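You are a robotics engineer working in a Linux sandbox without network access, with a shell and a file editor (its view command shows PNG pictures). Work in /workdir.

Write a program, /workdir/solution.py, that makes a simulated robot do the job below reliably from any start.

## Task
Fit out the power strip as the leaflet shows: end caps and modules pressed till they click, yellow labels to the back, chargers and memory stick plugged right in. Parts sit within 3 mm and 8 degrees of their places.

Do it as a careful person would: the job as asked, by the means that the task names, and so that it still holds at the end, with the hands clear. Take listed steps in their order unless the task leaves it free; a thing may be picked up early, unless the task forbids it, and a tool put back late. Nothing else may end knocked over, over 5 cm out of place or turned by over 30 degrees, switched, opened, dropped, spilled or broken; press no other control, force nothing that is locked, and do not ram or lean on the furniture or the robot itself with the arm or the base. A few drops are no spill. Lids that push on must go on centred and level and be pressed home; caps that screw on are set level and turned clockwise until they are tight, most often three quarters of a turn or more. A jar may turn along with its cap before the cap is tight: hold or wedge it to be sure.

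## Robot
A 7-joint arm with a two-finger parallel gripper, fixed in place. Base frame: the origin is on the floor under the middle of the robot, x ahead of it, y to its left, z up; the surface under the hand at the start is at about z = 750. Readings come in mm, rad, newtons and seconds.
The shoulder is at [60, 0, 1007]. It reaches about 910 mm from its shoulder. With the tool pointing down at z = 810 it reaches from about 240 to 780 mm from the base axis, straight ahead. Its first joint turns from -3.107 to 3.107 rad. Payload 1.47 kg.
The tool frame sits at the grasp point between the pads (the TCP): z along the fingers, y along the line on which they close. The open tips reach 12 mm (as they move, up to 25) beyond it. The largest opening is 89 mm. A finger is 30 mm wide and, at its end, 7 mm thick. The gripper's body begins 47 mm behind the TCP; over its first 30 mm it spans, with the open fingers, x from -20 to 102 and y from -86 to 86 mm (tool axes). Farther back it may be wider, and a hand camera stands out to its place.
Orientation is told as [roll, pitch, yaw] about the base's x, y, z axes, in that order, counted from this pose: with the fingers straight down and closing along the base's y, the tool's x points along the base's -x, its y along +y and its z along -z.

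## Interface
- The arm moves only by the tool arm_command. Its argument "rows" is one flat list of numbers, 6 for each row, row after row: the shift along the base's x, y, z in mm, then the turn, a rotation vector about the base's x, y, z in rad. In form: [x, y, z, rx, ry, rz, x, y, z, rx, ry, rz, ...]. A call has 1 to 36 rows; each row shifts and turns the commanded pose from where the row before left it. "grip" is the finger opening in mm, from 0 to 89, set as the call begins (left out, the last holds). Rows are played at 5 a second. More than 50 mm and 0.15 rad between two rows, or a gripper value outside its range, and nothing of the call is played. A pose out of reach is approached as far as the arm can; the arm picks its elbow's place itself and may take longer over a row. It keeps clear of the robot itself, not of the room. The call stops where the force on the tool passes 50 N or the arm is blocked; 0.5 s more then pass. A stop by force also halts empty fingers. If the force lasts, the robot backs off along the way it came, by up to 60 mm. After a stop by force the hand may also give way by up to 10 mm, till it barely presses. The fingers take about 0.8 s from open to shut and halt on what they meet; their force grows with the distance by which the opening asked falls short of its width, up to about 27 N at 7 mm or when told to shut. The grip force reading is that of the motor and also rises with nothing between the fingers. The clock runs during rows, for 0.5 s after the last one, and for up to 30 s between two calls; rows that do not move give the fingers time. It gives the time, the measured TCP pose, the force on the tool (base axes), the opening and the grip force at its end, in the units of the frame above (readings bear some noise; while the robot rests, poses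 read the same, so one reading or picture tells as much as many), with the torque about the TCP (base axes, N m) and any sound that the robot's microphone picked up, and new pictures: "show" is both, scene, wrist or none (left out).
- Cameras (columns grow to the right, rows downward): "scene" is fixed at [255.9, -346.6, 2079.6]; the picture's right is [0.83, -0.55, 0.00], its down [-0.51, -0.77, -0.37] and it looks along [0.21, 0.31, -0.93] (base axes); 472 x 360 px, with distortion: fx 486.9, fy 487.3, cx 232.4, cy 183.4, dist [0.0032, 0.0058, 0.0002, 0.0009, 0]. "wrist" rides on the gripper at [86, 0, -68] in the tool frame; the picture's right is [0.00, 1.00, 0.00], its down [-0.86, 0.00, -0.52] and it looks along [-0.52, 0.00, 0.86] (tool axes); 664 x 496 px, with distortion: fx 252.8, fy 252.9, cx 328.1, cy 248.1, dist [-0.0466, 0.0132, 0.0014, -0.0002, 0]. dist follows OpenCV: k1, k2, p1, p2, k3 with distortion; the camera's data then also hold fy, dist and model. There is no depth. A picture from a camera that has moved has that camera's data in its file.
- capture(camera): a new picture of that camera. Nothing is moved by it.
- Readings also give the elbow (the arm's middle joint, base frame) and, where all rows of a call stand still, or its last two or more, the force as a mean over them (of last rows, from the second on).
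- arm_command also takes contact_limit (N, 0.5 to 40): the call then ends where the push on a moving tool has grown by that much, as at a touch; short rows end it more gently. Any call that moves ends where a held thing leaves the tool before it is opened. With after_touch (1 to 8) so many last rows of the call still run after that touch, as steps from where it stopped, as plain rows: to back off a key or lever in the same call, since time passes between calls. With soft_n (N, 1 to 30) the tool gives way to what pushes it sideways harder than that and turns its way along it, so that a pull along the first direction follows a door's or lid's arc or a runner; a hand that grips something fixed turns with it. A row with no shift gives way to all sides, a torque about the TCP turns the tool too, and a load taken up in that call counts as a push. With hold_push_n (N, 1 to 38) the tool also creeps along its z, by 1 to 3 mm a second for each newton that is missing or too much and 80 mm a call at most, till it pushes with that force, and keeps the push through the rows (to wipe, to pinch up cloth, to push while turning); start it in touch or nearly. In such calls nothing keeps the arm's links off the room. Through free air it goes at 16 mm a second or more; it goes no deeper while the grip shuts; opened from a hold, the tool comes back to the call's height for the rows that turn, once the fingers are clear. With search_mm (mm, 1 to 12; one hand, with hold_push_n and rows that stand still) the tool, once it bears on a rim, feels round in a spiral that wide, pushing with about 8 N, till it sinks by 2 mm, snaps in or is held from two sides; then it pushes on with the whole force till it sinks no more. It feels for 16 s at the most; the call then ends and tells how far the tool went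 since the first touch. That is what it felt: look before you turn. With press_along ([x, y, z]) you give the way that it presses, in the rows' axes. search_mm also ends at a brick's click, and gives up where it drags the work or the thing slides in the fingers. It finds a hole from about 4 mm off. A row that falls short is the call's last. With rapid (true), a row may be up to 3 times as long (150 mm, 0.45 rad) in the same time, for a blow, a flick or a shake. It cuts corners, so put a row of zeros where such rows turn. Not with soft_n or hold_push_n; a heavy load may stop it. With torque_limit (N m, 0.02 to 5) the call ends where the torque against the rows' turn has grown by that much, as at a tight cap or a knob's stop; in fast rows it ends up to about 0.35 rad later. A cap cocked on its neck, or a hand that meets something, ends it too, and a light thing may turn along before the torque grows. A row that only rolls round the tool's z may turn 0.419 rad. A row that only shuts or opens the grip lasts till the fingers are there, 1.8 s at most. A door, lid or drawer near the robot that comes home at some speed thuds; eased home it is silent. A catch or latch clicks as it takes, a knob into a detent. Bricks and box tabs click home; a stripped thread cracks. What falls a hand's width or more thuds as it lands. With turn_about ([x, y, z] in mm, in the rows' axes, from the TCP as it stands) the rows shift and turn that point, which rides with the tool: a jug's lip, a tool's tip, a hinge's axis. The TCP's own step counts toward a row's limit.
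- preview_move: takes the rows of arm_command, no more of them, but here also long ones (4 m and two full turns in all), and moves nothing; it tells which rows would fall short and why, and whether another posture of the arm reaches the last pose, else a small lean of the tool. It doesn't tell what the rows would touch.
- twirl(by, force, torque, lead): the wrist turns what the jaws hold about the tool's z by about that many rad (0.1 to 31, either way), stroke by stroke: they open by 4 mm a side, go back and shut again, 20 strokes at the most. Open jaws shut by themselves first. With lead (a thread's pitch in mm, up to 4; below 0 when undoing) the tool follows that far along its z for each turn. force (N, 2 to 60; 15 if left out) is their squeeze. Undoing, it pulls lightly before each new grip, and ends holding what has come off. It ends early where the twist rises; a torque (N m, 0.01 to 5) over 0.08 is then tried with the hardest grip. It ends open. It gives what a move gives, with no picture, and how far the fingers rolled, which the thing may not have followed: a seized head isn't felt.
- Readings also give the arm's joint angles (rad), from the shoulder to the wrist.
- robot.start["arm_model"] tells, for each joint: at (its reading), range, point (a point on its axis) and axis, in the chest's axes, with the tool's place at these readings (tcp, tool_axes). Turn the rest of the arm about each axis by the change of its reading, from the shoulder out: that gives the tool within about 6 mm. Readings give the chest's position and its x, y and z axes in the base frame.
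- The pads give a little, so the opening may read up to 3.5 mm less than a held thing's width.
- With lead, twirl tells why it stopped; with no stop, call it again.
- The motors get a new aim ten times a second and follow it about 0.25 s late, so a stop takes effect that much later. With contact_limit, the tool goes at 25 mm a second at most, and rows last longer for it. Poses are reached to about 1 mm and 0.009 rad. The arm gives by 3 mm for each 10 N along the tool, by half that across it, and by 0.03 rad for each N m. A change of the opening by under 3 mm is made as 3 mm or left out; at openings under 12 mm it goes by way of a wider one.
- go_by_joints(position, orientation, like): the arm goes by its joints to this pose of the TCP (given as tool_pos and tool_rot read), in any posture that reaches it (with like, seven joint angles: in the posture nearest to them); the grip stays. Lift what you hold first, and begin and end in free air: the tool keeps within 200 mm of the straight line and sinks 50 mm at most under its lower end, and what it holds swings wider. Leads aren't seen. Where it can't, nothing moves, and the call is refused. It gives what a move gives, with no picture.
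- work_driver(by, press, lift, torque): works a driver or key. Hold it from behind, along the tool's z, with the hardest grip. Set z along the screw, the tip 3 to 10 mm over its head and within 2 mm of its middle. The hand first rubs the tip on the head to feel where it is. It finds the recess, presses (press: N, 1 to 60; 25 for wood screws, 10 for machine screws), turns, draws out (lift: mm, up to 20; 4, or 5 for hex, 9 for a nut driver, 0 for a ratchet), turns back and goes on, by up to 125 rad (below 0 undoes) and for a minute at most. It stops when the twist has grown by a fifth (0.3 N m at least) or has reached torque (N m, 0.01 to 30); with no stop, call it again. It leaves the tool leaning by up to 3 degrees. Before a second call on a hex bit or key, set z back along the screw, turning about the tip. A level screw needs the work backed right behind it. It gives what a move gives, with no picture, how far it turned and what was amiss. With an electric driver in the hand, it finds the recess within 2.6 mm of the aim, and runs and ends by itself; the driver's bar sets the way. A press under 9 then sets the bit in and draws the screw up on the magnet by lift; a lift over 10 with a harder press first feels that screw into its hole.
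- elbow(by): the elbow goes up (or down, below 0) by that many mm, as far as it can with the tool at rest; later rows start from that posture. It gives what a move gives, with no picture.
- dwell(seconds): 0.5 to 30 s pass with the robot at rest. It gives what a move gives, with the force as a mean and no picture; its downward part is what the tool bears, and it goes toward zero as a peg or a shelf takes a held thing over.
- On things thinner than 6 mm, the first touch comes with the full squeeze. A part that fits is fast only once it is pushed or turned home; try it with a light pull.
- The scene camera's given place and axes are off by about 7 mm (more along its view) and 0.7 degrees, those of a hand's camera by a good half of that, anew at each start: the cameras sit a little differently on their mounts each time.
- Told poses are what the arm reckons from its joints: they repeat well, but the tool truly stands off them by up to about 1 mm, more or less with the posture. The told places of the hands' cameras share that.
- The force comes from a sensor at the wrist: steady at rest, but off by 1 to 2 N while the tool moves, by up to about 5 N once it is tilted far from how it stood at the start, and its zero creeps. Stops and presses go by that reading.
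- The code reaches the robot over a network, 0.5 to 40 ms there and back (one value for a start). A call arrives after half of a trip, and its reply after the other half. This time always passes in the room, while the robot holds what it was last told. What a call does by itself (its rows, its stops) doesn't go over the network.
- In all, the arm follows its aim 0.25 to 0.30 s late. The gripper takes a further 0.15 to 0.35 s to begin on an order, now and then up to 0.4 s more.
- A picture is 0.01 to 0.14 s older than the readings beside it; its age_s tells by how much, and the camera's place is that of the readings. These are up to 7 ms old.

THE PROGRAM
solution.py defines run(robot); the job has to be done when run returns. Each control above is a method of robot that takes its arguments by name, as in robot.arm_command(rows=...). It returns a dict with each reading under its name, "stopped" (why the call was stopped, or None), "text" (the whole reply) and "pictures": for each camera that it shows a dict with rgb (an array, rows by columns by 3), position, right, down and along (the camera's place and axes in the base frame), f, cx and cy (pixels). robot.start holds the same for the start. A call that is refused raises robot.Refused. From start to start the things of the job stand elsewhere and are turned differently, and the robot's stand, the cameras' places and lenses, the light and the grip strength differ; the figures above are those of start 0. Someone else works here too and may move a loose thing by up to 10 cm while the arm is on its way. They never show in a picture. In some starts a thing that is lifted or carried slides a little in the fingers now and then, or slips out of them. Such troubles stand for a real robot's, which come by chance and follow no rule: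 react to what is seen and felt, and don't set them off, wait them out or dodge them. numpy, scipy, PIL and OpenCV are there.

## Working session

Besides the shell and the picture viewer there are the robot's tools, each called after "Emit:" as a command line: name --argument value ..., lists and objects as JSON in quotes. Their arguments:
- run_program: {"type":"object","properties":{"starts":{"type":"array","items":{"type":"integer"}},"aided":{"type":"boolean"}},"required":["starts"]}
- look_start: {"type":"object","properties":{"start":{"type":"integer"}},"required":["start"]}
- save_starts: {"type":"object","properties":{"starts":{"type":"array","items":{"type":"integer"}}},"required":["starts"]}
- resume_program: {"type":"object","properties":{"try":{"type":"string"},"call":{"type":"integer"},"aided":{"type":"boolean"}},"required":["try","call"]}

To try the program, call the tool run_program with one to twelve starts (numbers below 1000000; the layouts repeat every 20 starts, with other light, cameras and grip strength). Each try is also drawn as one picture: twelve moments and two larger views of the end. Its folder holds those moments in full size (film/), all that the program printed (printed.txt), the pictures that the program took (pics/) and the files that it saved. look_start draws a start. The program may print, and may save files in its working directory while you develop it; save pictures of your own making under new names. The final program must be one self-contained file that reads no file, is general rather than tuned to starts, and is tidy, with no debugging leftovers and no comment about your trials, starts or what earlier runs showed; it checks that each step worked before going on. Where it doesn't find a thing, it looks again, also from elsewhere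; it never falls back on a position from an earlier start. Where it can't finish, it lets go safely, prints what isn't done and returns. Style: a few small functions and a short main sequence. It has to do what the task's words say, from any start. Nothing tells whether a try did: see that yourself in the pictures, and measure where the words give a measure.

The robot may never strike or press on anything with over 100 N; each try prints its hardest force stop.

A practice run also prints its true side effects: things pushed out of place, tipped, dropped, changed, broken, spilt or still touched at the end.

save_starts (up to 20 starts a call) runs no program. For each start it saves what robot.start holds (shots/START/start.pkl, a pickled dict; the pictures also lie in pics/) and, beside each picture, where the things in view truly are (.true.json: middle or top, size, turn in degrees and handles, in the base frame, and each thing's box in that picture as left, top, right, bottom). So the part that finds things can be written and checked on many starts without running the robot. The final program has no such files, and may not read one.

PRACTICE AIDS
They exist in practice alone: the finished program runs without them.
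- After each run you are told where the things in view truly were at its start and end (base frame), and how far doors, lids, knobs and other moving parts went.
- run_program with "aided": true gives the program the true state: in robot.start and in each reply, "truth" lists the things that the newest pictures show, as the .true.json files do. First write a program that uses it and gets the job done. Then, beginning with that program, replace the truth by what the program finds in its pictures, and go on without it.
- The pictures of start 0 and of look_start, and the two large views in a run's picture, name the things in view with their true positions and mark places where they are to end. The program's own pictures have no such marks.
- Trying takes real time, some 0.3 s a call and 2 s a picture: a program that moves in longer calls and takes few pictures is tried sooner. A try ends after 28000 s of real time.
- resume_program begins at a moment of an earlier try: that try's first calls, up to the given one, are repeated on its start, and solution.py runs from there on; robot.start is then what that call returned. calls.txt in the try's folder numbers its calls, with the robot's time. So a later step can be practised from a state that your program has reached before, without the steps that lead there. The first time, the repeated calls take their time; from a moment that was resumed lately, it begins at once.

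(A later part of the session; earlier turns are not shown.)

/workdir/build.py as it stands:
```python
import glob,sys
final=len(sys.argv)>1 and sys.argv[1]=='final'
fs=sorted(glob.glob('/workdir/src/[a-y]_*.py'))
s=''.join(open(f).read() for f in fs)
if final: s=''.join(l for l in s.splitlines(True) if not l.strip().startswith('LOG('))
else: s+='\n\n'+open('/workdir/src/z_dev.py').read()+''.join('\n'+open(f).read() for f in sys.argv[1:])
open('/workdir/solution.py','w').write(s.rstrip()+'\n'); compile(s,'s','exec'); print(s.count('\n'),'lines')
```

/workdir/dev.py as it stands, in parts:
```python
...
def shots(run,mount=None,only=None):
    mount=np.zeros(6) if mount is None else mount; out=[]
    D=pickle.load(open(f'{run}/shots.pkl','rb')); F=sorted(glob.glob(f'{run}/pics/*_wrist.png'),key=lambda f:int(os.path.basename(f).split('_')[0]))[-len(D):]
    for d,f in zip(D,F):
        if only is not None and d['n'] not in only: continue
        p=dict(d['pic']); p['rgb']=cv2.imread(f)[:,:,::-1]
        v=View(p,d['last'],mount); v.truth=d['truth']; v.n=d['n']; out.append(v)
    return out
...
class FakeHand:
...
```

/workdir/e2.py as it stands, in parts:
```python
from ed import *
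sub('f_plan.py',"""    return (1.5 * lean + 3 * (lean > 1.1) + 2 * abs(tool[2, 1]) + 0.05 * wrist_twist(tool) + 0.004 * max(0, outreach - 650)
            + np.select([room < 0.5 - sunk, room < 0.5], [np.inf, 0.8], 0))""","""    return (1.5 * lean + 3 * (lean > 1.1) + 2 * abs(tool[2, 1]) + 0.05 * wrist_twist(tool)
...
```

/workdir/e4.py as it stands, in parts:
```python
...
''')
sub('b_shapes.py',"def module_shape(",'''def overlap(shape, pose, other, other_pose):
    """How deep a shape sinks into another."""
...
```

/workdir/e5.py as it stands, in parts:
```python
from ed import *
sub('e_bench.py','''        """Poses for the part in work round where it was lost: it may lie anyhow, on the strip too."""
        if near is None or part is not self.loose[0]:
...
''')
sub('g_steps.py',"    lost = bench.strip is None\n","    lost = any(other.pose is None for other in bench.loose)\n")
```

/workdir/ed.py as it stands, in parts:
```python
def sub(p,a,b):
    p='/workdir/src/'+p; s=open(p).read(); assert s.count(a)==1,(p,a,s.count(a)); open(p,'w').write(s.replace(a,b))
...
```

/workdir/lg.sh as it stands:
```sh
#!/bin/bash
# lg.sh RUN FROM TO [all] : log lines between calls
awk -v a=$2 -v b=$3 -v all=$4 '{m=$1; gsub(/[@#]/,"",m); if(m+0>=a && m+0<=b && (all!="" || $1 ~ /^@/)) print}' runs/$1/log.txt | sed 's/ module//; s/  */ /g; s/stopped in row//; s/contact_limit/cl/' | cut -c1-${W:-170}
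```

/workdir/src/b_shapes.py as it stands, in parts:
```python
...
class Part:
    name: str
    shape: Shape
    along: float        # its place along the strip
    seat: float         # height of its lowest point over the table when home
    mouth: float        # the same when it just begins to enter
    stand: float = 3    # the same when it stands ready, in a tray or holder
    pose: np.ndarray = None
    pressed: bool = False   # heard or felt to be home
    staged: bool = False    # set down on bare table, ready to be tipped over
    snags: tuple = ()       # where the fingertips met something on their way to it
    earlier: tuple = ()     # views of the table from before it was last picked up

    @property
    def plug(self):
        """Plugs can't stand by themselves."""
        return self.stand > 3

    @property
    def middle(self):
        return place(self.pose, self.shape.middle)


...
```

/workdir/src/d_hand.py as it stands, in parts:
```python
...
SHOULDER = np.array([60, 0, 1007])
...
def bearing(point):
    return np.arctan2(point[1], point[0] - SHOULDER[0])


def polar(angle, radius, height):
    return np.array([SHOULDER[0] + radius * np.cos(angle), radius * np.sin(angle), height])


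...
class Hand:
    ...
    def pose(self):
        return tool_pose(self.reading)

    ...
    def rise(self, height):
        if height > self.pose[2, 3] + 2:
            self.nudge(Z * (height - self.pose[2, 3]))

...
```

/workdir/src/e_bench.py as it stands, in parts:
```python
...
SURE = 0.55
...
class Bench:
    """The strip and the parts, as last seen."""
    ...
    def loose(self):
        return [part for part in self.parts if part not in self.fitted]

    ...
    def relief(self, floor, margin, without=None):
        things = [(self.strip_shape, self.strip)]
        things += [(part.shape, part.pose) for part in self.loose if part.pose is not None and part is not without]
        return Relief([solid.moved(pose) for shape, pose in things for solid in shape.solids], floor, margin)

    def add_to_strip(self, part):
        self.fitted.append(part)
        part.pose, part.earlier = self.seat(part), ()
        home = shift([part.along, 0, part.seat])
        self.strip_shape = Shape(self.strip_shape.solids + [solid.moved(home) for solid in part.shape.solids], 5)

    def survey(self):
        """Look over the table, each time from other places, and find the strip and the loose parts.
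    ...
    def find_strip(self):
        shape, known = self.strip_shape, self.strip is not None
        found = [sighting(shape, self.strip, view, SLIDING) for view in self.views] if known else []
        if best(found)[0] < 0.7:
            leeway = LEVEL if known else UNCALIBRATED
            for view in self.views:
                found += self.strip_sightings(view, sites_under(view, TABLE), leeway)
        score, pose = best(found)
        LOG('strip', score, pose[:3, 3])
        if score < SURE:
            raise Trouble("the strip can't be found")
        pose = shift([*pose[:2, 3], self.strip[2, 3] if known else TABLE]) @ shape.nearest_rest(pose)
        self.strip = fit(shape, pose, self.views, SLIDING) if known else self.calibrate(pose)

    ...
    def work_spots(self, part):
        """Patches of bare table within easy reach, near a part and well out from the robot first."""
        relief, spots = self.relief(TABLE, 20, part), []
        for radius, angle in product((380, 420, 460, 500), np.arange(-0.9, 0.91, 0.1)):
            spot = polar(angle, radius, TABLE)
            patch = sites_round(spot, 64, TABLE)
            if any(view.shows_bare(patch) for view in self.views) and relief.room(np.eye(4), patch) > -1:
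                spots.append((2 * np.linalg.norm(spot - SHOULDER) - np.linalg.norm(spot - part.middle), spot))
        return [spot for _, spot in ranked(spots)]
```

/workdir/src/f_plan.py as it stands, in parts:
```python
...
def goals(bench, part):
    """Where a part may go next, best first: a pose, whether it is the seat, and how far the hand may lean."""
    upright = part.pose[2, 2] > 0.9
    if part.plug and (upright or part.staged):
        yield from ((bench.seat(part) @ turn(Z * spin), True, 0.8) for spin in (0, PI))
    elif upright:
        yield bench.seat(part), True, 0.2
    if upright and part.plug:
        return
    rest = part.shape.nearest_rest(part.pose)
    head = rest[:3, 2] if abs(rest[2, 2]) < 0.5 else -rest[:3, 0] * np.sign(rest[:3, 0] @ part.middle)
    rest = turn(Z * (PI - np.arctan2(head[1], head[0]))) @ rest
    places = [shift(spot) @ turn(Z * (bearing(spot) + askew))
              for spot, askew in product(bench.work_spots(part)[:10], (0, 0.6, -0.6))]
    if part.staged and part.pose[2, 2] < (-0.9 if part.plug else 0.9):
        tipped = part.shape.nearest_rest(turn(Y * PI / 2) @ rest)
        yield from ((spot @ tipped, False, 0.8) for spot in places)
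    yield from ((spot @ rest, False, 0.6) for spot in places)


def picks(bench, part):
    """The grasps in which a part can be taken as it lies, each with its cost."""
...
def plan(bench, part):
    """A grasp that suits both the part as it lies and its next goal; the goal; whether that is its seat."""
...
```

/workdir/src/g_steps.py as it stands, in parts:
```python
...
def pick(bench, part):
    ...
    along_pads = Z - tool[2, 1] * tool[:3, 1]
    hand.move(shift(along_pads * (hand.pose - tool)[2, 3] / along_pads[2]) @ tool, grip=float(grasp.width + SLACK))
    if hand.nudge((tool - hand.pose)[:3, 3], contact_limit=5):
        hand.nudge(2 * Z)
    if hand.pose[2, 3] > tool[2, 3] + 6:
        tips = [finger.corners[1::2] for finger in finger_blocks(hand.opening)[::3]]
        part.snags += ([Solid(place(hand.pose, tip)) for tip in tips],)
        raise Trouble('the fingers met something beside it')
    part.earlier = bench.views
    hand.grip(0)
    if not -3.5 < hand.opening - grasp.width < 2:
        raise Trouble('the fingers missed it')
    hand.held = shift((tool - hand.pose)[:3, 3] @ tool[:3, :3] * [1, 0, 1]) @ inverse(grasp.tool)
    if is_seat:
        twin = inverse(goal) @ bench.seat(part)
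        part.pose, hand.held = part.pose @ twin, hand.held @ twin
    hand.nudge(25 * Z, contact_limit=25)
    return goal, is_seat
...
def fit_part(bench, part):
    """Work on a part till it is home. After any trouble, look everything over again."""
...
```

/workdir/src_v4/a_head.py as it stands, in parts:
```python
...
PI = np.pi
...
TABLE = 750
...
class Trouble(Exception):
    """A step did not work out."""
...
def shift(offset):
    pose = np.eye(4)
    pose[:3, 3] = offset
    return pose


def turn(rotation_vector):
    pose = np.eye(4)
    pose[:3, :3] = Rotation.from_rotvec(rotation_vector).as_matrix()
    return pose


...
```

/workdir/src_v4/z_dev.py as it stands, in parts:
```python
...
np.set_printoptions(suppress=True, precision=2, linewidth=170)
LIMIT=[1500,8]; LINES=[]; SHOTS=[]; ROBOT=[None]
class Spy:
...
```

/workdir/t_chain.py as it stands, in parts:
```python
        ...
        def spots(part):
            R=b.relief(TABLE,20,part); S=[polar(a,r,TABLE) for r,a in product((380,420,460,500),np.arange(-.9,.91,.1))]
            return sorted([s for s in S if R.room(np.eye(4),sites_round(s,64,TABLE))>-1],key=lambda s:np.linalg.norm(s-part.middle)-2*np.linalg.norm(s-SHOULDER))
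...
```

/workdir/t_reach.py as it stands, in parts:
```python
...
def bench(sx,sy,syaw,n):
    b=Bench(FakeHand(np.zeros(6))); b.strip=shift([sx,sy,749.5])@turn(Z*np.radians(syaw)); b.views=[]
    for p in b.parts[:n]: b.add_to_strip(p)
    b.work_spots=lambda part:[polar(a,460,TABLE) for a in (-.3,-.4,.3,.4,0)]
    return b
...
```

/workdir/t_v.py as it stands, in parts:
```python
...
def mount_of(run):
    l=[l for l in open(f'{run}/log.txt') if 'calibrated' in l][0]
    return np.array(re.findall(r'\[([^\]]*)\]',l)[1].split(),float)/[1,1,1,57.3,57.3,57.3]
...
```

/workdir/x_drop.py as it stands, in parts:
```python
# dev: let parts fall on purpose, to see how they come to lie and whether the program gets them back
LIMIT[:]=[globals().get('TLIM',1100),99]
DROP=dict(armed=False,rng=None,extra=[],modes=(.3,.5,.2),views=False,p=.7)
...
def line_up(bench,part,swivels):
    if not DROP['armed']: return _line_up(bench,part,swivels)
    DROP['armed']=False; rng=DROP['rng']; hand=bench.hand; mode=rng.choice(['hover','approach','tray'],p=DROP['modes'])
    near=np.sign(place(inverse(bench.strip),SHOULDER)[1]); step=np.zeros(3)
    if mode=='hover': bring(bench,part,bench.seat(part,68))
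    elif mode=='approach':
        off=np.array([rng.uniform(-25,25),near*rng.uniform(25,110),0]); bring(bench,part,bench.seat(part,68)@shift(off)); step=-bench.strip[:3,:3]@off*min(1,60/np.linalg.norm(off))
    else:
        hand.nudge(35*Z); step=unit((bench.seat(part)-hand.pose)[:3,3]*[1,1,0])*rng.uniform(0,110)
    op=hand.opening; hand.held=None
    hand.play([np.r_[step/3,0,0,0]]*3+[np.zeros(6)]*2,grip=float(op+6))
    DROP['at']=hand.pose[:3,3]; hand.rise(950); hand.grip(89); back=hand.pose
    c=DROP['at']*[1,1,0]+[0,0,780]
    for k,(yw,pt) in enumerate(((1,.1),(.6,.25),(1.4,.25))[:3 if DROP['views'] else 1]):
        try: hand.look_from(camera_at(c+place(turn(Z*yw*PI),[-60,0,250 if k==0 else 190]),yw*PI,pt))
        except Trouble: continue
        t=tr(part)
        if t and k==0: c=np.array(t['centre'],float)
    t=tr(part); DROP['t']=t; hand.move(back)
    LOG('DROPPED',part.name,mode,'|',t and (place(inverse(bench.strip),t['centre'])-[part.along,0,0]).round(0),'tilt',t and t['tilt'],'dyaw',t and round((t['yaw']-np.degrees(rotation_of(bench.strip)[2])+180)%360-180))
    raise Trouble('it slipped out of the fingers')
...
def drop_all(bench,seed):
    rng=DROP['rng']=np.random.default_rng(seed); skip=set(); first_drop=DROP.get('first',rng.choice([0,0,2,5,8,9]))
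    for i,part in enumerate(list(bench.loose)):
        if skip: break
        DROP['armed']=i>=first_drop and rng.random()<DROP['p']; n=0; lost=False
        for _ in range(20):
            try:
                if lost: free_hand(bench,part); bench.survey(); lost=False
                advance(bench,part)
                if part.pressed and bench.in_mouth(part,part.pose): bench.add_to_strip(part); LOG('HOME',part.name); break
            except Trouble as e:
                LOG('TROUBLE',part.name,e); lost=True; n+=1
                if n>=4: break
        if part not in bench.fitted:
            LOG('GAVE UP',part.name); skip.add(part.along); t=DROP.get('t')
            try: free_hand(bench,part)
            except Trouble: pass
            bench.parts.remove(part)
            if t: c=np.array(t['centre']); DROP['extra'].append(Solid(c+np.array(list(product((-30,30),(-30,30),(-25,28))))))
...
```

```bash
cd /workdir && for s in 164 179 171; do n=$(grep TROUBLE runs/022_start$s/log.txt | head -1 | cut -d' ' -f1 | tr -d @); echo "== $s $n"; W=190 ./lg.sh 022_start$s $((n-4)) $n all | grep -v "found" ; W=190 ./lg.sh 022_start$s $((n+1)) $((n+23)) | grep -E "video"; done
```

```text
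== 164 192
 #188 t323 p[435.9, 165.2, 828.7] r[0.002, -0.09, -2.657] F[-0.1, 0.2, 0.4] op 88.7 
@189 close video 0.84 at [424.7 158.2 758.8] yaw 27 tilt 85 ERR [-0.3 -0.8 -1.2] dyaw 0.2 ttilt 85
@189 grasp video [393.99 343.89 758.52] w 40 tcp [19.52 -0. 8. ] z [-1. 0. -0.] x [ 0. -0. -1.]
 #190 t325 p[437.2, 164.2, 828.7] r[-0.007, -0.094, -2.667] F[0.1, 0.3, 0.2] op 49.9 {'grip': 50.0} 
 #191 t328 p[436.2, 164.0, 785.0] r[-0.005, -0.094, -2.667] F[-0.9, 0.3, 2.1] op 49.9 {'cl': 5} [' 2: TOUCH']
 #192 t328 p[436.4, 163.8, 787.3] r[-0.007, -0.094, -2.667] F[-0.1, 0.3, 0.5] op 49.9 
@192 TROUBLE the fingers met something beside it
@212 found video 0.9 at [425.3 158.6 759.5] yaw 27 tilt 85 ERR [ 0.3 -0.4 -0.5] dyaw 0.1 ttilt 85
@214 close video 0.85 at [425.2 158.3 758.9] yaw 27 tilt 85 ERR [ 0.2 -0.7 -1.1] dyaw -0.2 ttilt 85
@214 grasp video [382.86 406.85 758.52] w 45 tcp [30.56 -0. 29.48] z [-0.98 0. -0.17] x [ 0.17 -0. -0.98]
== 179 184
 #180 t314 p[435.4, 296.9, 831.4] r[-0.003, -0.089, 2.225] F[0.8, 0.8, 0.3] op 88.7 
@181 close video 0.82 at [428.8 305.7 759.5] yaw 128 tilt 85 ERR [ 0.8 0.7 -0.5] dyaw 179.8 ttilt 85
@181 grasp video [365.47 257.29 758.52] w 40 tcp [-20.02 0. 8. ] z [ 1. 0. -0.] x [-0. 0. -1.]
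 #182 t316 p[437.4, 295.3, 831.1] r[-0.003, -0.089, 2.236] F[0.6, 0.5, 0.3] op 50.0 {'grip': 50.0} 
 #183 t319 p[437.7, 295.8, 784.1] r[-0.009, -0.089, 2.238] F[0.5, -0.6, 1.4] op 50.0 {'cl': 5} [' 3: TOUCH']
 #184 t320 p[437.7, 295.9, 786.0] r[-0.007, -0.089, 2.238] F[0.5, 0.7, 0.2] op 50.0 
@184 TROUBLE the fingers met something beside it
@204 found video 0.92 at [428.2 305.9 759.2] yaw 128 tilt 85 ERR [ 0.2 0.9 -0.8] dyaw 179.6 ttilt 85
@206 close video 0.84 at [428.2 305.9 759. ] yaw 128 tilt 86 ERR [ 0.2 0.9 -1. ] dyaw 179.6 ttilt 85
@206 grasp video [382.86 406.85 758.52] w 45 tcp [-30.86 0. 29.48] z [ 0.98 0. -0.17] x [-0.17 0. -0.98]
== 171 205
 #201 t367 p[361.7, 310.9, 779.1] r[-0.005, 0.953, -2.34] F[-0.8, 0.4, 0.8] op 54.4 {'cl': 5} 
 #202 t369 p[361.6, 311.0, 779.2] r[-0.005, 0.953, -2.34] F[-0.6, 0.3, 0.7] op 44.8 {'grip': 0.0} 
 #203 t370 p[362.0, 310.7, 803.2] r[-0.007, 0.953, -2.34] F[-0.7, 0.5, 0.3] op 44.8 {'cl': 25} 
 #204 t372 p[362.3, 310.9, 862.9] r[-0.007, 0.953, -2.34] F[-0.6, 0.4, 0.3] op 44.8 
 #205 t374 p[378.9, 328.6, 862.3] r[-0.007, 0.113, -2.344] F[-0.5, 0.6, 0.2] op 44.8 ['out of reach, approached as far as the arm can: row 7 (row 7: joint 1 at its end (1 is at the shoulder)
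@205 TROUBLE the arm fell short of a pose
@210 held video 0.95 at [381.2 331. 794.8] yaw -134 tilt 87 ERR [ 0.2 -0. -1.2] dyaw -0.9 ttilt 86 moved [ 1.06 -0.04 0.34] [-0.09 2.74 0.07]
```

```bash
cd /workdir && export OMP_NUM_THREADS=1 OPENBLAS_NUM_THREADS=1 && cat t_reach.py && cat > t_178.py <<'E'
from t_v import *
import dev
dev.LOG=lambda *a:None
run='runs/022_start178'
m=mount_of(run); V=shots(run,m,list(range(313,332))+[349])
b=Bench(FakeHand(m)); b.strip=shift([520,60,750])@turn(-Z*PI/2)
for p in b.parts[:10]: b.add_to_strip(p)
b.views=V[:-1]; p=b.loose[0]
print(np.array(b.work_spots.__func__(b,type('P',(),dict(middle=np.array([383,12,760])))())).round(0))
a=bearing(np.array([393,182,0])); rest=turn(Z*a)@turn(-Y*PI/2)
for dz in (0,-3.7):
  for r in (380,377,420):
    p.pose=shift(polar(a,r,759.9+dz))@rest@shift(-p.shape.middle); p.staged=True
    P=list(picks(b,p)); table=b.relief(TABLE+1,4,p)
    print(dz,r,len(P),sorted({(round(np.degrees(np.arccos(-(p.pose@g.tool)[2,2]))),g.width) for c,g in P}))
    g,goal,s=plan(b,p); print(s,g.width,g.tool[:3,2:].T)
E
python t_178.py
```

```text
from dev import *
import dev
dev.LOG=lambda *a:None
def bench(sx,sy,syaw,n):
    b=Bench(FakeHand(np.zeros(6))); b.strip=shift([sx,sy,749.5])@turn(Z*np.radians(syaw)); b.views=[]
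    for p in b.parts[:n]: b.add_to_strip(p)
    b.work_spots=lambda part:[polar(a,460,TABLE) for a in (-.3,-.4,.3,.4,0)]
    return b
for n,xs,ys,yaws in ((11,(600,660,700,740),(-400,-470,-520),(-75,-90,-105,-130)),(9,(660,700,740),(-400,-450),(-75,-105)),(4,(685,740,780),(350,460,520),(-60,-85,-110)),(1,(600,680),(-420,-500),(-70,-110))):
  for sy in (-90,100):
    b=bench(620,-40,sy,n); p=b.parts[n]; print(p.name,'strip yaw',sy)
    for y in ys:
        s=''
        for x in xs:
            for yw in yaws:
                p.pose=shift([x,y,TABLE+p.stand])@turn(Z*np.radians(yw))
                try: g,goal,st=plan(b,p); s+=f" {np.degrees(np.arccos(-g.tool[2,2])):2.0f}{'s' if st else 'T'}{g.width:<2d}"
                except Trouble: s+='  --- '
            s+=' |'
        print(y,s,flush=True)
[[ 393.  182.  750.]
 [ 381.  271.  750.]
 [ 374.  215.  750.]
 [ 353.  301.  750.]
 [ 351.  245.  750.]
 [ 346. -360.  750.]
 [ 353. -301.  750.]
 [ 321.  329.  750.]
 [ 351. -245.  750.]
 [ 325.  273.  750.]
 [ 321. -329.  750.]
 [ 325. -273.  750.]
 [ 296. -298.  750.]]
0 380 615 [(0, 20), (0, 69), (10, 20), (10, 69), (20, 20), (20, 69), (30, 20), (30, 69), (40, 20), (40, 69), (50, 20), (50, 69), (60, 69), (70, 69)]
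True 20 [[-0.64  0.   -0.77]
 [24.36 -0.   63.25]]
0 377 612 [(0, 20), (0, 69), (10, 20), (10, 69), (20, 20), (20, 69), (30, 20), (30, 69), (40, 20), (40, 69), (50, 20), (50, 69), (60, 69), (70, 69)]
True 20 [[-0.64  0.   -0.77]
 [24.36 -0.   63.25]]
0 420 642 [(0, 20), (0, 69), (10, 20), (10, 69), (20, 20), (20, 69), (30, 20), (30, 69), (40, 20), (40, 69), (50, 20), (50, 69), (60, 20), (60, 69), (70, 69)]
True 20 [[-0.64  0.   -0.77]
 [24.36 -0.   63.25]]
-3.7 380 596 [(0, 20), (0, 69), (10, 20), (10, 69), (20, 20), (20, 69), (30, 20), (30, 69), (40, 20), (40, 69), (50, 20), (50, 69), (60, 69), (70, 69)]
True 20 [[-0.64  0.   -0.77]
 [24.36 -0.   63.25]]
-3.7 377 593 [(0, 20), (0, 69), (10, 20), (10, 69), (20, 20), (20, 69), (30, 20), (30, 69), (40, 20), (40, 69), (50, 20), (50, 69), (60, 69), (70, 69)]
True 20 [[-0.64  0.   -0.77]
 [24.36 -0.   63.25]]
-3.7 420 595 [(0, 20), (0, 69), (10, 20), (10, 69), (20, 20), (20, 69), (30, 20), (30, 69), (40, 20), (40, 69), (50, 20), (50, 69), (60, 20), (60, 69), (70, 69)]
True 20 [[-0.64  0.   -0.77]
 [24.36 -0.   63.25]]
```

```bash
cd /workdir && export OMP_NUM_THREADS=1 OPENBLAS_NUM_THREADS=1 && cat > e6.py <<'E'
from ed import *
sub('b_shapes.py',"    pressed: bool = False ","    holder: np.ndarray = None   # the pose in which a plug stood ready\n    pressed: bool = False ")
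sub('f_plan.py',"""    if upright and part.plug:
        return
""","""    if upright and part.plug:
        return
    if part.staged and part.holder is not None:
        yield from ((part.holder @ turn(Z * spin), False, 0.8) for spin in (0, PI))
""")
sub('g_steps.py',"""    part.earlier = bench.views
""","""    if part.plug and not part.earlier and part.pose[2, 2] > 0.9:
        part.holder = part.pose
    part.earlier = bench.views
""")
E
python e6.py && cat > /tmp/x178.py <<'E'
def SCRIPT(bench):
    p=bench.loose[0]; p.holder=shift([550.5,-218.4,789.7])@turn(Z*np.radians(-94.3))@shift(-p.shape.middle)
    bench.hand.rise(950); bench.survey(); p.earlier=[bench.views[-1]][:0]
    for part in bench.loose: fit_part(bench, part)
E
python mkres.py 022_start178 10 /tmp/x178.py
```

```text
1402 lines
[(40, 'left end cap'), (58, 'right end cap'), (81, 'switch module'), (103, 'white socket module'), (124, 'orange socket module'), (152, 'usb module'), (179, 'network module'), (208, 'video module'), (265, 'blank module'), (279, 'blank module'), (304, 'white charger')]
```

Emit:
resume_program --try "022_start178" --call 313 --aided true

```text
start 178: the program ran to its end; ended at 1049 s after 353 calls; force stops 0; side effects: none; picture: runs/023_start178/film.png
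truly, at the start (base frame, mm): power strip middle [520.0, 60.0, 771.0], turned -90.0 degrees; end cap middle [463.0, -228.0, 776.0], turned -101.0 degrees; end cap middle [458.0, -313.0, 776.0], turned -84.0 degrees; switch module middle [578.0, 385.0, 773.0], turned -85.0 degrees; white socket module middle [580.0, 307.0, 773.0], turned -95.0 degrees; orange socket module middle [576.0, 463.0, 773.0], turned -80.0 degrees; usb module middle [494.0, 353.0, 773.0], turned -92.0 degrees; network module middle [491.0, 463.0, 773.0], turned -84.0 degrees; video module middle [495.0, 300.0, 773.0], turned -97.0 degrees; blank module middle [492.0, 408.0, 773.0], turned -87.0 degrees; white charger middle [546.0, -288.0, 791.0], turned -94.0 degrees; black charger middle [551.0, -218.0, 791.0], turned -94.0 degrees; memory stick middle [542.0, -360.0, 791.0], turned -94.0 degrees; parts tray middle [558.0, 385.0, 755.0], turned -89.0 degrees
truly, at the end (base frame, mm): power strip middle [520.0, 60.0, 771.0], turned -90.0 degrees; end cap middle [520.0, 191.0, 781.0], turned -90.0 degrees; end cap middle [520.0, -71.0, 781.0], turned -90.0 degrees; switch module middle [520.0, 152.0, 784.0], turned -90.0 degrees; white socket module middle [520.0, 107.0, 784.0], turned -90.0 degrees; orange socket module middle [520.0, 61.0, 784.0], turned -90.0 degrees; usb module middle [520.0, 26.0, 784.0], turned -90.0 degrees; network module middle [520.0, 3.0, 784.0], turned -90.0 degrees; video module middle [520.0, -20.0, 784.0], turned -90.0 degrees; blank module middle [520.0, -44.0, 783.0], turned -90.0 degrees; white charger middle [520.0, 106.0, 819.0], turned -90.0 degrees; black charger middle [396.0, 184.0, 760.0], turned -62.0 degrees; memory stick middle [542.0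, -360.0, 791.0], turned -94.0 degrees; parts tray middle [558.0, 385.0, 755.0], turned -89.0 degrees; leaflet middle [780.0, 120.0, 883.0], turned -90.0 degrees
truly, parts that move: spray trigger turns from 0 (shut) to 19 (open) degrees: -0 at the start, -0 to -0 on the way, -0 at the end; spray nozzle turns from 0 (shut) to 90 (open) degrees: 0 at the start, 0 to 0 on the way, 0 at the end
Traceback (most recent call last):
  File "solution.py", line 1379, in main_dev
    try: f(spy)
         ~^^^^^
  File "solution.py", line 1393, in _resumed
    SCRIPT(bench)
    ~~~~~~^^^^^^^
  File "solution.py", line 1402, in SCRIPT
    for part in bench.loose: fit_part(bench, part)
                             ~~~~~~~~^^^^^^^^^^^^^
  File "solution.py", line 1334, in fit_part
    raise Trouble(f'the {part.name} is not home after many tries')
<run_path>.Trouble: the black charger is not home after many tries
```

```bash
cd /workdir && export OMP_NUM_THREADS=1 OPENBLAS_NUM_THREADS=1 && W=180 ./lg.sh 023_start178 0 60 | head -14; cat > t_178.py <<'E'
from dev import *
import dev
dev.LOG=lambda *a:None
b=Bench(FakeHand(np.zeros(6))); b.strip=shift([520,60,750])@turn(-Z*PI/2)
for p in b.parts[:10]: b.add_to_strip(p)
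b.work_spots=lambda part:[polar(.5,380,TABLE)]
for k in (0,1):
  p=b.loose[0]; p.holder=shift([550.5,-218.4-144*k,757+7*k])@turn(Z*np.radians(-94.3))
  a=bearing(np.array([393,182,0])); rest=turn(Z*a)@turn(-Y*PI/2)@turn(Z*PI/2)
  for dz in (0,-3.7):
    for r in (377,420):
      p.pose=shift(polar(a,r,759.9+dz-k))@rest@shift(-p.shape.middle); p.staged=True
      P=list(picks(b,p)); table=b.relief(TABLE+1,4,p)
      print(dz,r,len(P),sorted({(round(np.degrees(np.arccos(-(p.pose@g.tool)[2,2]))),g.width) for c,g in P}))
      g,goal,s=plan(b,p); print(s,g.width,g.tool[:3,2:].T.ravel(),goal[:3,3])
  b.add_to_strip(p)
E
python t_178.py
```

```text
@18 strip 0.83 [522.7 56.86 749.78]
@18 found memory stick 0.61 at [ 540. -360. 791.8] yaw -92 tilt 0 ERR [-2. 0. 0.8] dyaw 1.8 ttilt 0
@18 found black charger 0.69 at [382.9 12.8 759.4] yaw 44 tilt 90 ERR [-0.1 0.8 -0.6] dyaw 135.9 ttilt 90
@20 close black charger 0.76 at [381.1 12. 756.4] yaw 54 tilt 90 ERR [-1.9 0. -3.6] dyaw 146.1 ttilt 90
@20 grasp black charger [423.63 198.65 759.9 ] w 36 tcp [-0. 21.74 34.8 ] z [ 0. -1. -0.] x [-0. 0. -1.]
@28 held black charger 0.55 at [393.6 181.3 796.2] yaw -152 tilt 90 ERR [-2.4 -1.7 -1.8] dyaw -90.1 ttilt 90 moved [ 0.23 0.35 -1.65] [-0. -0.11 0.04]
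@36 close black charger 0.75 at [393.2 181.3 756.1] yaw -60 tilt 90 ERR [-2.8 -1.7 -3.9] dyaw 1.3 ttilt 90
@36 grasp black charger [423.63 198.65 759.9 ] w 36 tcp [-0. 21.74 34.8 ] z [ 0. -1. -0.] x [-0. 0. -1.]
@44 held black charger 0.67 at [392.4 180.6 795.5] yaw 130 tilt 91 ERR [-2.6 -2.4 -2.5] dyaw -168.8 ttilt 90 moved [-0.8 0.17 -2.07] [-0.02 0.99 -0.02]
@53 close black charger 0.75 at [395.1 183.6 756.6] yaw 91 tilt 90 ERR [-1.9 -1.4 -3.4] dyaw 152.5 ttilt 90
@53 grasp black charger [423.63 198.65 759.9 ] w 36 tcp [-0. 21.74 34.8 ] z [ 0. -1. -0.] x [-0. 0. -1.]
0 377 415 [(0, 36), (0, 69), (10, 36), (10, 69), (20, 36), (20, 69), (30, 36), (30, 69), (40, 36), (40, 69), (50, 36), (50, 69), (60, 69), (70, 69)]
False 36 [  0.     1.    -0.    -0.   -21.54  34.8 ] [423.63 198.65 759.9 ]
0 420 416 [(0, 36), (0, 69), (10, 36), (10, 69), (20, 36), (20, 69), (30, 36), (30, 69), (40, 36), (40, 69), (50, 36), (50, 69), (60, 36), (60, 69), (70, 69)]
True 36 [  0.     0.64  -0.77  -0.   -27.95  77.22] [520.    60.88 784.  ]
-3.7 377 405 [(0, 36), (0, 69), (10, 36), (10, 69), (20, 36), (20, 69), (30, 36), (30, 69), (40, 36), (40, 69), (50, 36), (50, 69), (60, 69), (70, 69)]
False 36 [  0.     1.    -0.    -0.   -21.54  34.8 ] [423.63 198.65 759.9 ]
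-3.7 420 374 [(0, 36), (0, 69), (10, 36), (10, 69), (20, 36), (20, 69), (30, 36), (30, 69), (40, 36), (40, 69), (50, 36), (50, 69), (60, 36), (60, 69), (70, 69)]
True 36 [  0.     0.64  -0.77  -0.   -27.95  77.22] [520.    60.88 784.  ]
0 377 385 [(0, 9), (0, 55), (10, 9), (10, 55), (20, 9), (20, 55), (30, 9), (30, 55), (40, 9), (40, 55), (50, 9), (50, 55), (60, 55), (70, 55)]
False 9 [  0.     0.64  -0.77  -0.   -20.98  44.32] [ 550.5 -362.4  764. ]
0 420 384 [(0, 9), (0, 55), (10, 9), (10, 55), (20, 9), (20, 55), (30, 9), (30, 55), (40, 9), (40, 55), (50, 9), (50, 55), (60, 9), (60, 55), (70, 55)]
False 9 [  0.     0.5   -0.87  -0.   -19.15  48.54] [ 550.5 -362.4  764. ]
-3.7 377 377 [(0, 9), (0, 55), (10, 9), (10, 55), (20, 9), (20, 55), (30, 9), (30, 55), (40, 9), (40, 55), (50, 9), (50, 55), (60, 55), (70, 55)]
False 9 [  0.     0.64  -0.77  -0.   -20.98  44.32] [ 550.5 -362.4  764. ]
-3.7 420 361 [(0, 9), (0, 55), (10, 9), (10, 55), (20, 9), (20, 55), (30, 9), (30, 55), (40, 9), (40, 55), (50, 9), (50, 55), (60, 9), (60, 55), (70, 55)]
False 9 [  0.     0.5   -0.87  -0.   -19.15  48.54] [ 550.5 -362.4  764. ]
```

```bash
cd /workdir && export OMP_NUM_THREADS=1 OPENBLAS_NUM_THREADS=1 && cat > e7.py <<'E'
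from ed import *
sub('f_plan.py',"(part.holder @ turn(Z * spin), False, 0.8)","(part.holder @ turn(Z * spin), False, 0.9)")
sub('f_plan.py',"""    yield from ((spot @ rest, False, 0.6) for spot in places)
""","""    yield from ((spot @ rest, False, 0.6) for spot in places
                if not part.staged or np.linalg.norm(spot[:3, 3] - part.middle) > 30)
""")
E
python e7.py && python t_178.py | grep -E "^(True|False)" | head -4; python mkres.py 022_start178 10 /tmp/x178.py; sed -i 's/^LIMIT=\[1500,8\]/LIMIT=[1500,8]/' src/z_dev.py
```

```text
1403 lines
[(40, 'left end cap'), (58, 'right end cap'), (81, 'switch module'), (103, 'white socket module'), (124, 'orange socket module'), (152, 'usb module'), (179, 'network module'), (208, 'video module'), (265, 'blank module'), (279, 'blank module'), (304, 'white charger')]Traceback (most recent call last):
  File "/workdir/t_178.py", line 15, in <module>
    g,goal,s=plan(b,p); print(s,g.width,g.tool[:3,2:].T.ravel(),goal[:3,3])
             ~~~~^^^^^
  File "src", line 1098, in plan
dev.Trouble: there is no way to take hold of it
```

Emit:
resume_program --try "022_start178" --call 313 --aided true

```text
start 178: the program ran to its end; ended at 1377 s after 467 calls; force stops 0; side effects: none; picture: runs/024_start178/film.png
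truly, at the start (base frame, mm): power strip middle [520.0, 60.0, 771.0], turned -90.0 degrees; end cap middle [463.0, -228.0, 776.0], turned -101.0 degrees; end cap middle [458.0, -313.0, 776.0], turned -84.0 degrees; switch module middle [578.0, 385.0, 773.0], turned -85.0 degrees; white socket module middle [580.0, 307.0, 773.0], turned -95.0 degrees; orange socket module middle [576.0, 463.0, 773.0], turned -80.0 degrees; usb module middle [494.0, 353.0, 773.0], turned -92.0 degrees; network module middle [491.0, 463.0, 773.0], turned -84.0 degrees; video module middle [495.0, 300.0, 773.0], turned -97.0 degrees; blank module middle [492.0, 408.0, 773.0], turned -87.0 degrees; white charger middle [546.0, -288.0, 791.0], turned -94.0 degrees; black charger middle [551.0, -218.0, 791.0], turned -94.0 degrees; memory stick middle [542.0, -360.0, 791.0], turned -94.0 degrees; parts tray middle [558.0, 385.0, 755.0], turned -89.0 degrees
truly, at the end (base frame, mm): power strip middle [520.0, 60.0, 771.0], turned -90.0 degrees; end cap middle [520.0, 191.0, 781.0], turned -90.0 degrees; end cap middle [520.0, -71.0, 781.0], turned -90.0 degrees; switch module middle [520.0, 152.0, 784.0], turned -90.0 degrees; white socket module middle [520.0, 107.0, 784.0], turned -90.0 degrees; orange socket module middle [520.0, 61.0, 784.0], turned -90.0 degrees; usb module middle [520.0, 26.0, 784.0], turned -90.0 degrees; network module middle [520.0, 3.0, 784.0], turned -90.0 degrees; video module middle [520.0, -20.0, 784.0], turned -90.0 degrees; blank module middle [520.0, -44.0, 783.0], turned -90.0 degrees; white charger middle [520.0, 106.0, 819.0], turned -90.0 degrees; black charger middle [372.0, 394.0, 760.0], turned -39.0 degrees; memory stick middle [542.0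, -360.0, 791.0], turned -94.0 degrees; parts tray middle [558.0, 385.0, 755.0], turned -89.0 degrees
truly, parts that move: spray trigger turns from 0 (shut) to 19 (open) degrees: -0 at the start, -0 to -0 on the way, -0 at the end; spray nozzle turns from 0 (shut) to 90 (open) degrees: 0 at the start, 0 to 0 on the way, 0 at the end
black charger: the strip is not where it was; looking again
black charger: it slipped out of the fingers; looking again
black charger: the strip is not where it was; looking again
black charger: the strip is not where it was; looking again
black charger: the strip is not where it was; looking again
black charger: the strip is not where it was; looking again
Traceback (most recent call last):
  File "solution.py", line 1380, in main_dev
    try: f(spy)
         ~^^^^^
  File "solution.py", line 1394, in _resumed
    SCRIPT(bench)
    ~~~~~~^^^^^^^
  File "solution.py", line 1403, in SCRIPT
    for part in bench.loose: fit_part(bench, part)
                             ~~~~~~~~^^^^^^^^^^^^^
  File "solution.py", line 1335, in fit_part
    raise Trouble(f'the {part.name} is not home after many tries')
<run_path>.Trouble: the black charger is not home after many tries
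```

```bash
cd /workdir && export OMP_NUM_THREADS=1 OPENBLAS_NUM_THREADS=1 && W=180 ./lg.sh 024_start178 30 135 | grep -v "found mem"| head -40; sed -i 's/^      g,goal,s=plan(b,p).*/      print(sorted({(round(np.degrees(np.arccos(-g.tool[2,2]))),round(np.degrees(np.arccos(-(p.pose@g.tool)[2,2]))),g.width) for c,g in P if -g.tool[2,2]>.3}))/' t_178.py; python t_178.py | head -4
```

```text
@37 close black charger 0.73 at [393. 181.2 756.3] yaw 166 tilt 90 ERR [-2. -1.8 -3.7] dyaw -131.9 ttilt 90
@37 grasp black charger [404.42 354.62 759.9 ] w 36 tcp [-0. 21.74 34.8 ] z [ 0. -1. -0.] x [-0. 0. -1.]
@45 held black charger 0.55 at [381.3 330.8 796.5] yaw -32 tilt 89 ERR [-1.7 -1.2 -2.5] dyaw 11.7 ttilt 90 moved [ 0.74 -0.12 -1.32] [-0.03 -0.69 -0.09]
@54 close black charger 0.89 at [381.9 331.2 757.4] yaw -36 tilt 90 ERR [-0.1 0.2 -2.6] dyaw 8.5 ttilt 90
@54 grasp black charger seat w 36 tcp [-0. 22.44 82.49] z [ 0. -0.5 -0.87] x [-0. 0.87 -0.5 ]
@62 held black charger 0.69 at [517.1 60. 850.6] yaw -91 tilt 0 ERR [-3.9 0. -1.4] dyaw -0.6 ttilt 1 moved [-0.39 0.26 2.05] [-0.06 0.25 0.03]
@62 track strip 0.49 0.51 [-0.47 -0.48 -0.05] -0.74
@62 TROUBLE the strip is not where it was
@67 held black charger 0.86 at [381.8 331.1 792.3] yaw -83 tilt 90 ERR [ 0.8 0.1 -3.7] dyaw -38.4 ttilt 89 moved [-0.6 -0.13 -0.33] [-0.03 0.21 0.01]
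@90 strip 0.78 [518.24 60.39 749.78]
@90 found black charger 0.85 at [381.2 331.3 758.9] yaw 61 tilt 91 ERR [-0.8 0.3 -1.1] dyaw 106.4 ttilt 90
@92 close black charger 0.79 at [380.1 329.2 757.6] yaw 62 tilt 91 ERR [-1.9 -1.8 -2.4] dyaw 106.6 ttilt 90
@92 grasp black charger [376.91 266.93 759.9 ] w 36 tcp [-0. 21.74 34.8 ] z [ 0. -1. -0.] x [-0. 0. -1.]
@100 held black charger 0.51 at [350.8 244.7 794.9] yaw 28 tilt 90 ERR [-3.2 -2.3 -2.1] dyaw 77.7 ttilt 89 moved [ 0.23 -0.04 -0.21] [ 0.03 -0.04 -0.03]
@108 close black charger 0.77 at [352.3 245.4 756.5] yaw 131 tilt 91 ERR [-1.7 -1.6 -3.5] dyaw -179.1 ttilt 90
@108 grasp black charger [401.98 233.96 759.9 ] w 36 tcp [-0. 21.74 34.8 ] z [ 0. -1. -0.] x [-0. 0. -1.]
@116 held black charger 0.62 at [374.2 215.1 793.1] yaw -16 tilt 89 ERR [-1.8 -1.9 -3.9] dyaw 38.7 ttilt 93 moved [0.46 0.45 2.58] [-0.01 -0.39 0.12]
@124 close black charger 0.79 at [372.2 213.4 756.4] yaw 65 tilt 90 ERR [-2.8 -2.6 -3.6] dyaw 120.6 ttilt 90
@124 grasp black charger [376.91 266.93 759.9 ] w 36 tcp [-0. 21.74 34.8 ] z [ 0. -1. -0.] x [-0. 0. -1.]
@132 held black charger 0.7 at [350.2 243.6 796. ] yaw 129 tilt 90 ERR [-2.8 -2.4 -3. ] dyaw 178.8 ttilt 90 moved [-0.37 0.21 -1.28] [-0.01 0.31 -0. ]
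0 377 415 [(0, 36), (0, 69), (10, 36), (10, 69), (20, 36), (20, 69), (30, 36), (30, 69), (40, 36), (40, 69), (50, 36), (50, 69), (60, 69), (70, 69)]
[(40, 50, 36), (50, 40, 36), (60, 30, 36), (70, 20, 36)]
0 420 416 [(0, 36), (0, 69), (10, 36), (10, 69), (20, 36), (20, 69), (30, 36), (30, 69), (40, 36), (40, 69), (50, 36), (50, 69), (60, 36), (60, 69), (70, 69)]
[(30, 60, 36), (40, 50, 36), (50, 40, 36), (60, 30, 36), (70, 20, 36)]
```

```bash
cd /workdir && export OMP_NUM_THREADS=1 OPENBLAS_NUM_THREADS=1 && cat > e8.py <<'E'
from ed import *
sub('b_shapes.py',"    holder: np.ndarray = None   # the pose in which a plug stood ready\n","")
sub('f_plan.py',"""    if part.staged and part.holder is not None:
        yield from ((part.holder @ turn(Z * spin), False, 0.9) for spin in (0, PI))
""","")
sub('g_steps.py',"""    if part.plug and not part.earlier and part.pose[2, 2] > 0.9:
        part.holder = part.pose
""","")
sub('e_bench.py',"""        if score < SURE:
            raise Trouble('the strip is not where it was')""","""        if score < 0.35:
            raise Trouble('the strip is not where it was')""")
sub('e_bench.py',"""                spots.append((2 * np.linalg.norm(spot - SHOULDER) - np.linalg.norm(spot - part.middle), spot))
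""","""                cramped = part.plug and radius < 400
                spots.append((1.7 * radius - np.linalg.norm(spot - part.middle) - 1000 * cramped, spot))
""")
E
python e8.py && cat > /tmp/x178.py <<'E'
E
python mkres.py 022_start178 10 >/dev/null
```

```text
(no output)
```

Emit:
resume_program --try "022_start178" --call 313 --aided true

```text
start 178: the program ran to its end; ended at 696 s after 100 calls; force stops 0; side effects: none; picture: runs/025_start178/film.png
truly, at the start (base frame, mm): power strip middle [520.0, 60.0, 771.0], turned -90.0 degrees; end cap middle [463.0, -228.0, 776.0], turned -101.0 degrees; end cap middle [458.0, -313.0, 776.0], turned -84.0 degrees; switch module middle [578.0, 385.0, 773.0], turned -85.0 degrees; white socket module middle [580.0, 307.0, 773.0], turned -95.0 degrees; orange socket module middle [576.0, 463.0, 773.0], turned -80.0 degrees; usb module middle [494.0, 353.0, 773.0], turned -92.0 degrees; network module middle [491.0, 463.0, 773.0], turned -84.0 degrees; video module middle [495.0, 300.0, 773.0], turned -97.0 degrees; blank module middle [492.0, 408.0, 773.0], turned -87.0 degrees; white charger middle [546.0, -288.0, 791.0], turned -94.0 degrees; black charger middle [551.0, -218.0, 791.0], turned -94.0 degrees; memory stick middle [542.0, -360.0, 791.0], turned -94.0 degrees; parts tray middle [558.0, 385.0, 755.0], turned -89.0 degrees
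truly, at the end (base frame, mm): power strip middle [520.0, 60.0, 771.0], turned -90.0 degrees; end cap middle [520.0, 191.0, 781.0], turned -90.0 degrees; end cap middle [520.0, -71.0, 781.0], turned -90.0 degrees; switch module middle [520.0, 152.0, 784.0], turned -90.0 degrees; white socket module middle [520.0, 107.0, 784.0], turned -90.0 degrees; orange socket module middle [520.0, 61.0, 784.0], turned -90.0 degrees; usb module middle [520.0, 26.0, 783.0], turned -90.0 degrees; network module middle [520.0, 3.0, 784.0], turned -90.0 degrees; video module middle [520.0, -20.0, 784.0], turned -90.0 degrees; blank module middle [520.0, -44.0, 783.0], turned -90.0 degrees; white charger middle [520.0, 106.0, 819.0], turned -90.0 degrees; black charger middle [520.0, 61.0, 819.0], turned -90.0 degrees; memory stick middle [521.0, 26.0, 818.0], turned -90.0 degrees; leaflet middle [780.0, 120.0, 883.0], turned -90.0 degrees; spray bottle middle [764.0, -181.0, 850.0], turned -71.0 degrees; parts tray middle [521.0, -287.0, 763.0], turned -94.0 degrees
truly, parts that move: spray trigger turns from 0 (shut) to 19 (open) degrees: -0 at the start, -0 to -0 on the way, -0 at the end; spray nozzle turns from 0 (shut) to 90 (open) degrees: 0 at the start, 0 to 0 on the way, 0 at the end
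```

```bash
cd /workdir && python - <<'E'
s=open('x_drop.py').read()
s=s.replace("DROP['armed']=False; rng","DROP['armed']-=1; rng")
s=s.replace("DROP['armed']=i>=first_drop and rng.random()<DROP['p']; n=0","DROP['armed']=int(i>=first_drop and rng.random()<DROP['p'])+int(part.plug and rng.random()<.7); n=0")
s=s.replace("rng.choice([0,0,2,5,8,9])","rng.choice([0,2,5,7,9,9])").replace("if n>=4: break","if n>=6: break").replace("globals().get('TLIM',1100)","globals().get('TLIM',1500)").replace("for _ in range(20):","for _ in range(24):")
s=s.replace("        if skip: break\n","        if skip and not part.plug: break\n")
open('x_drop.py','w').write(s)
E
python build.py x_drop.py
```

```text
1439 lines
```

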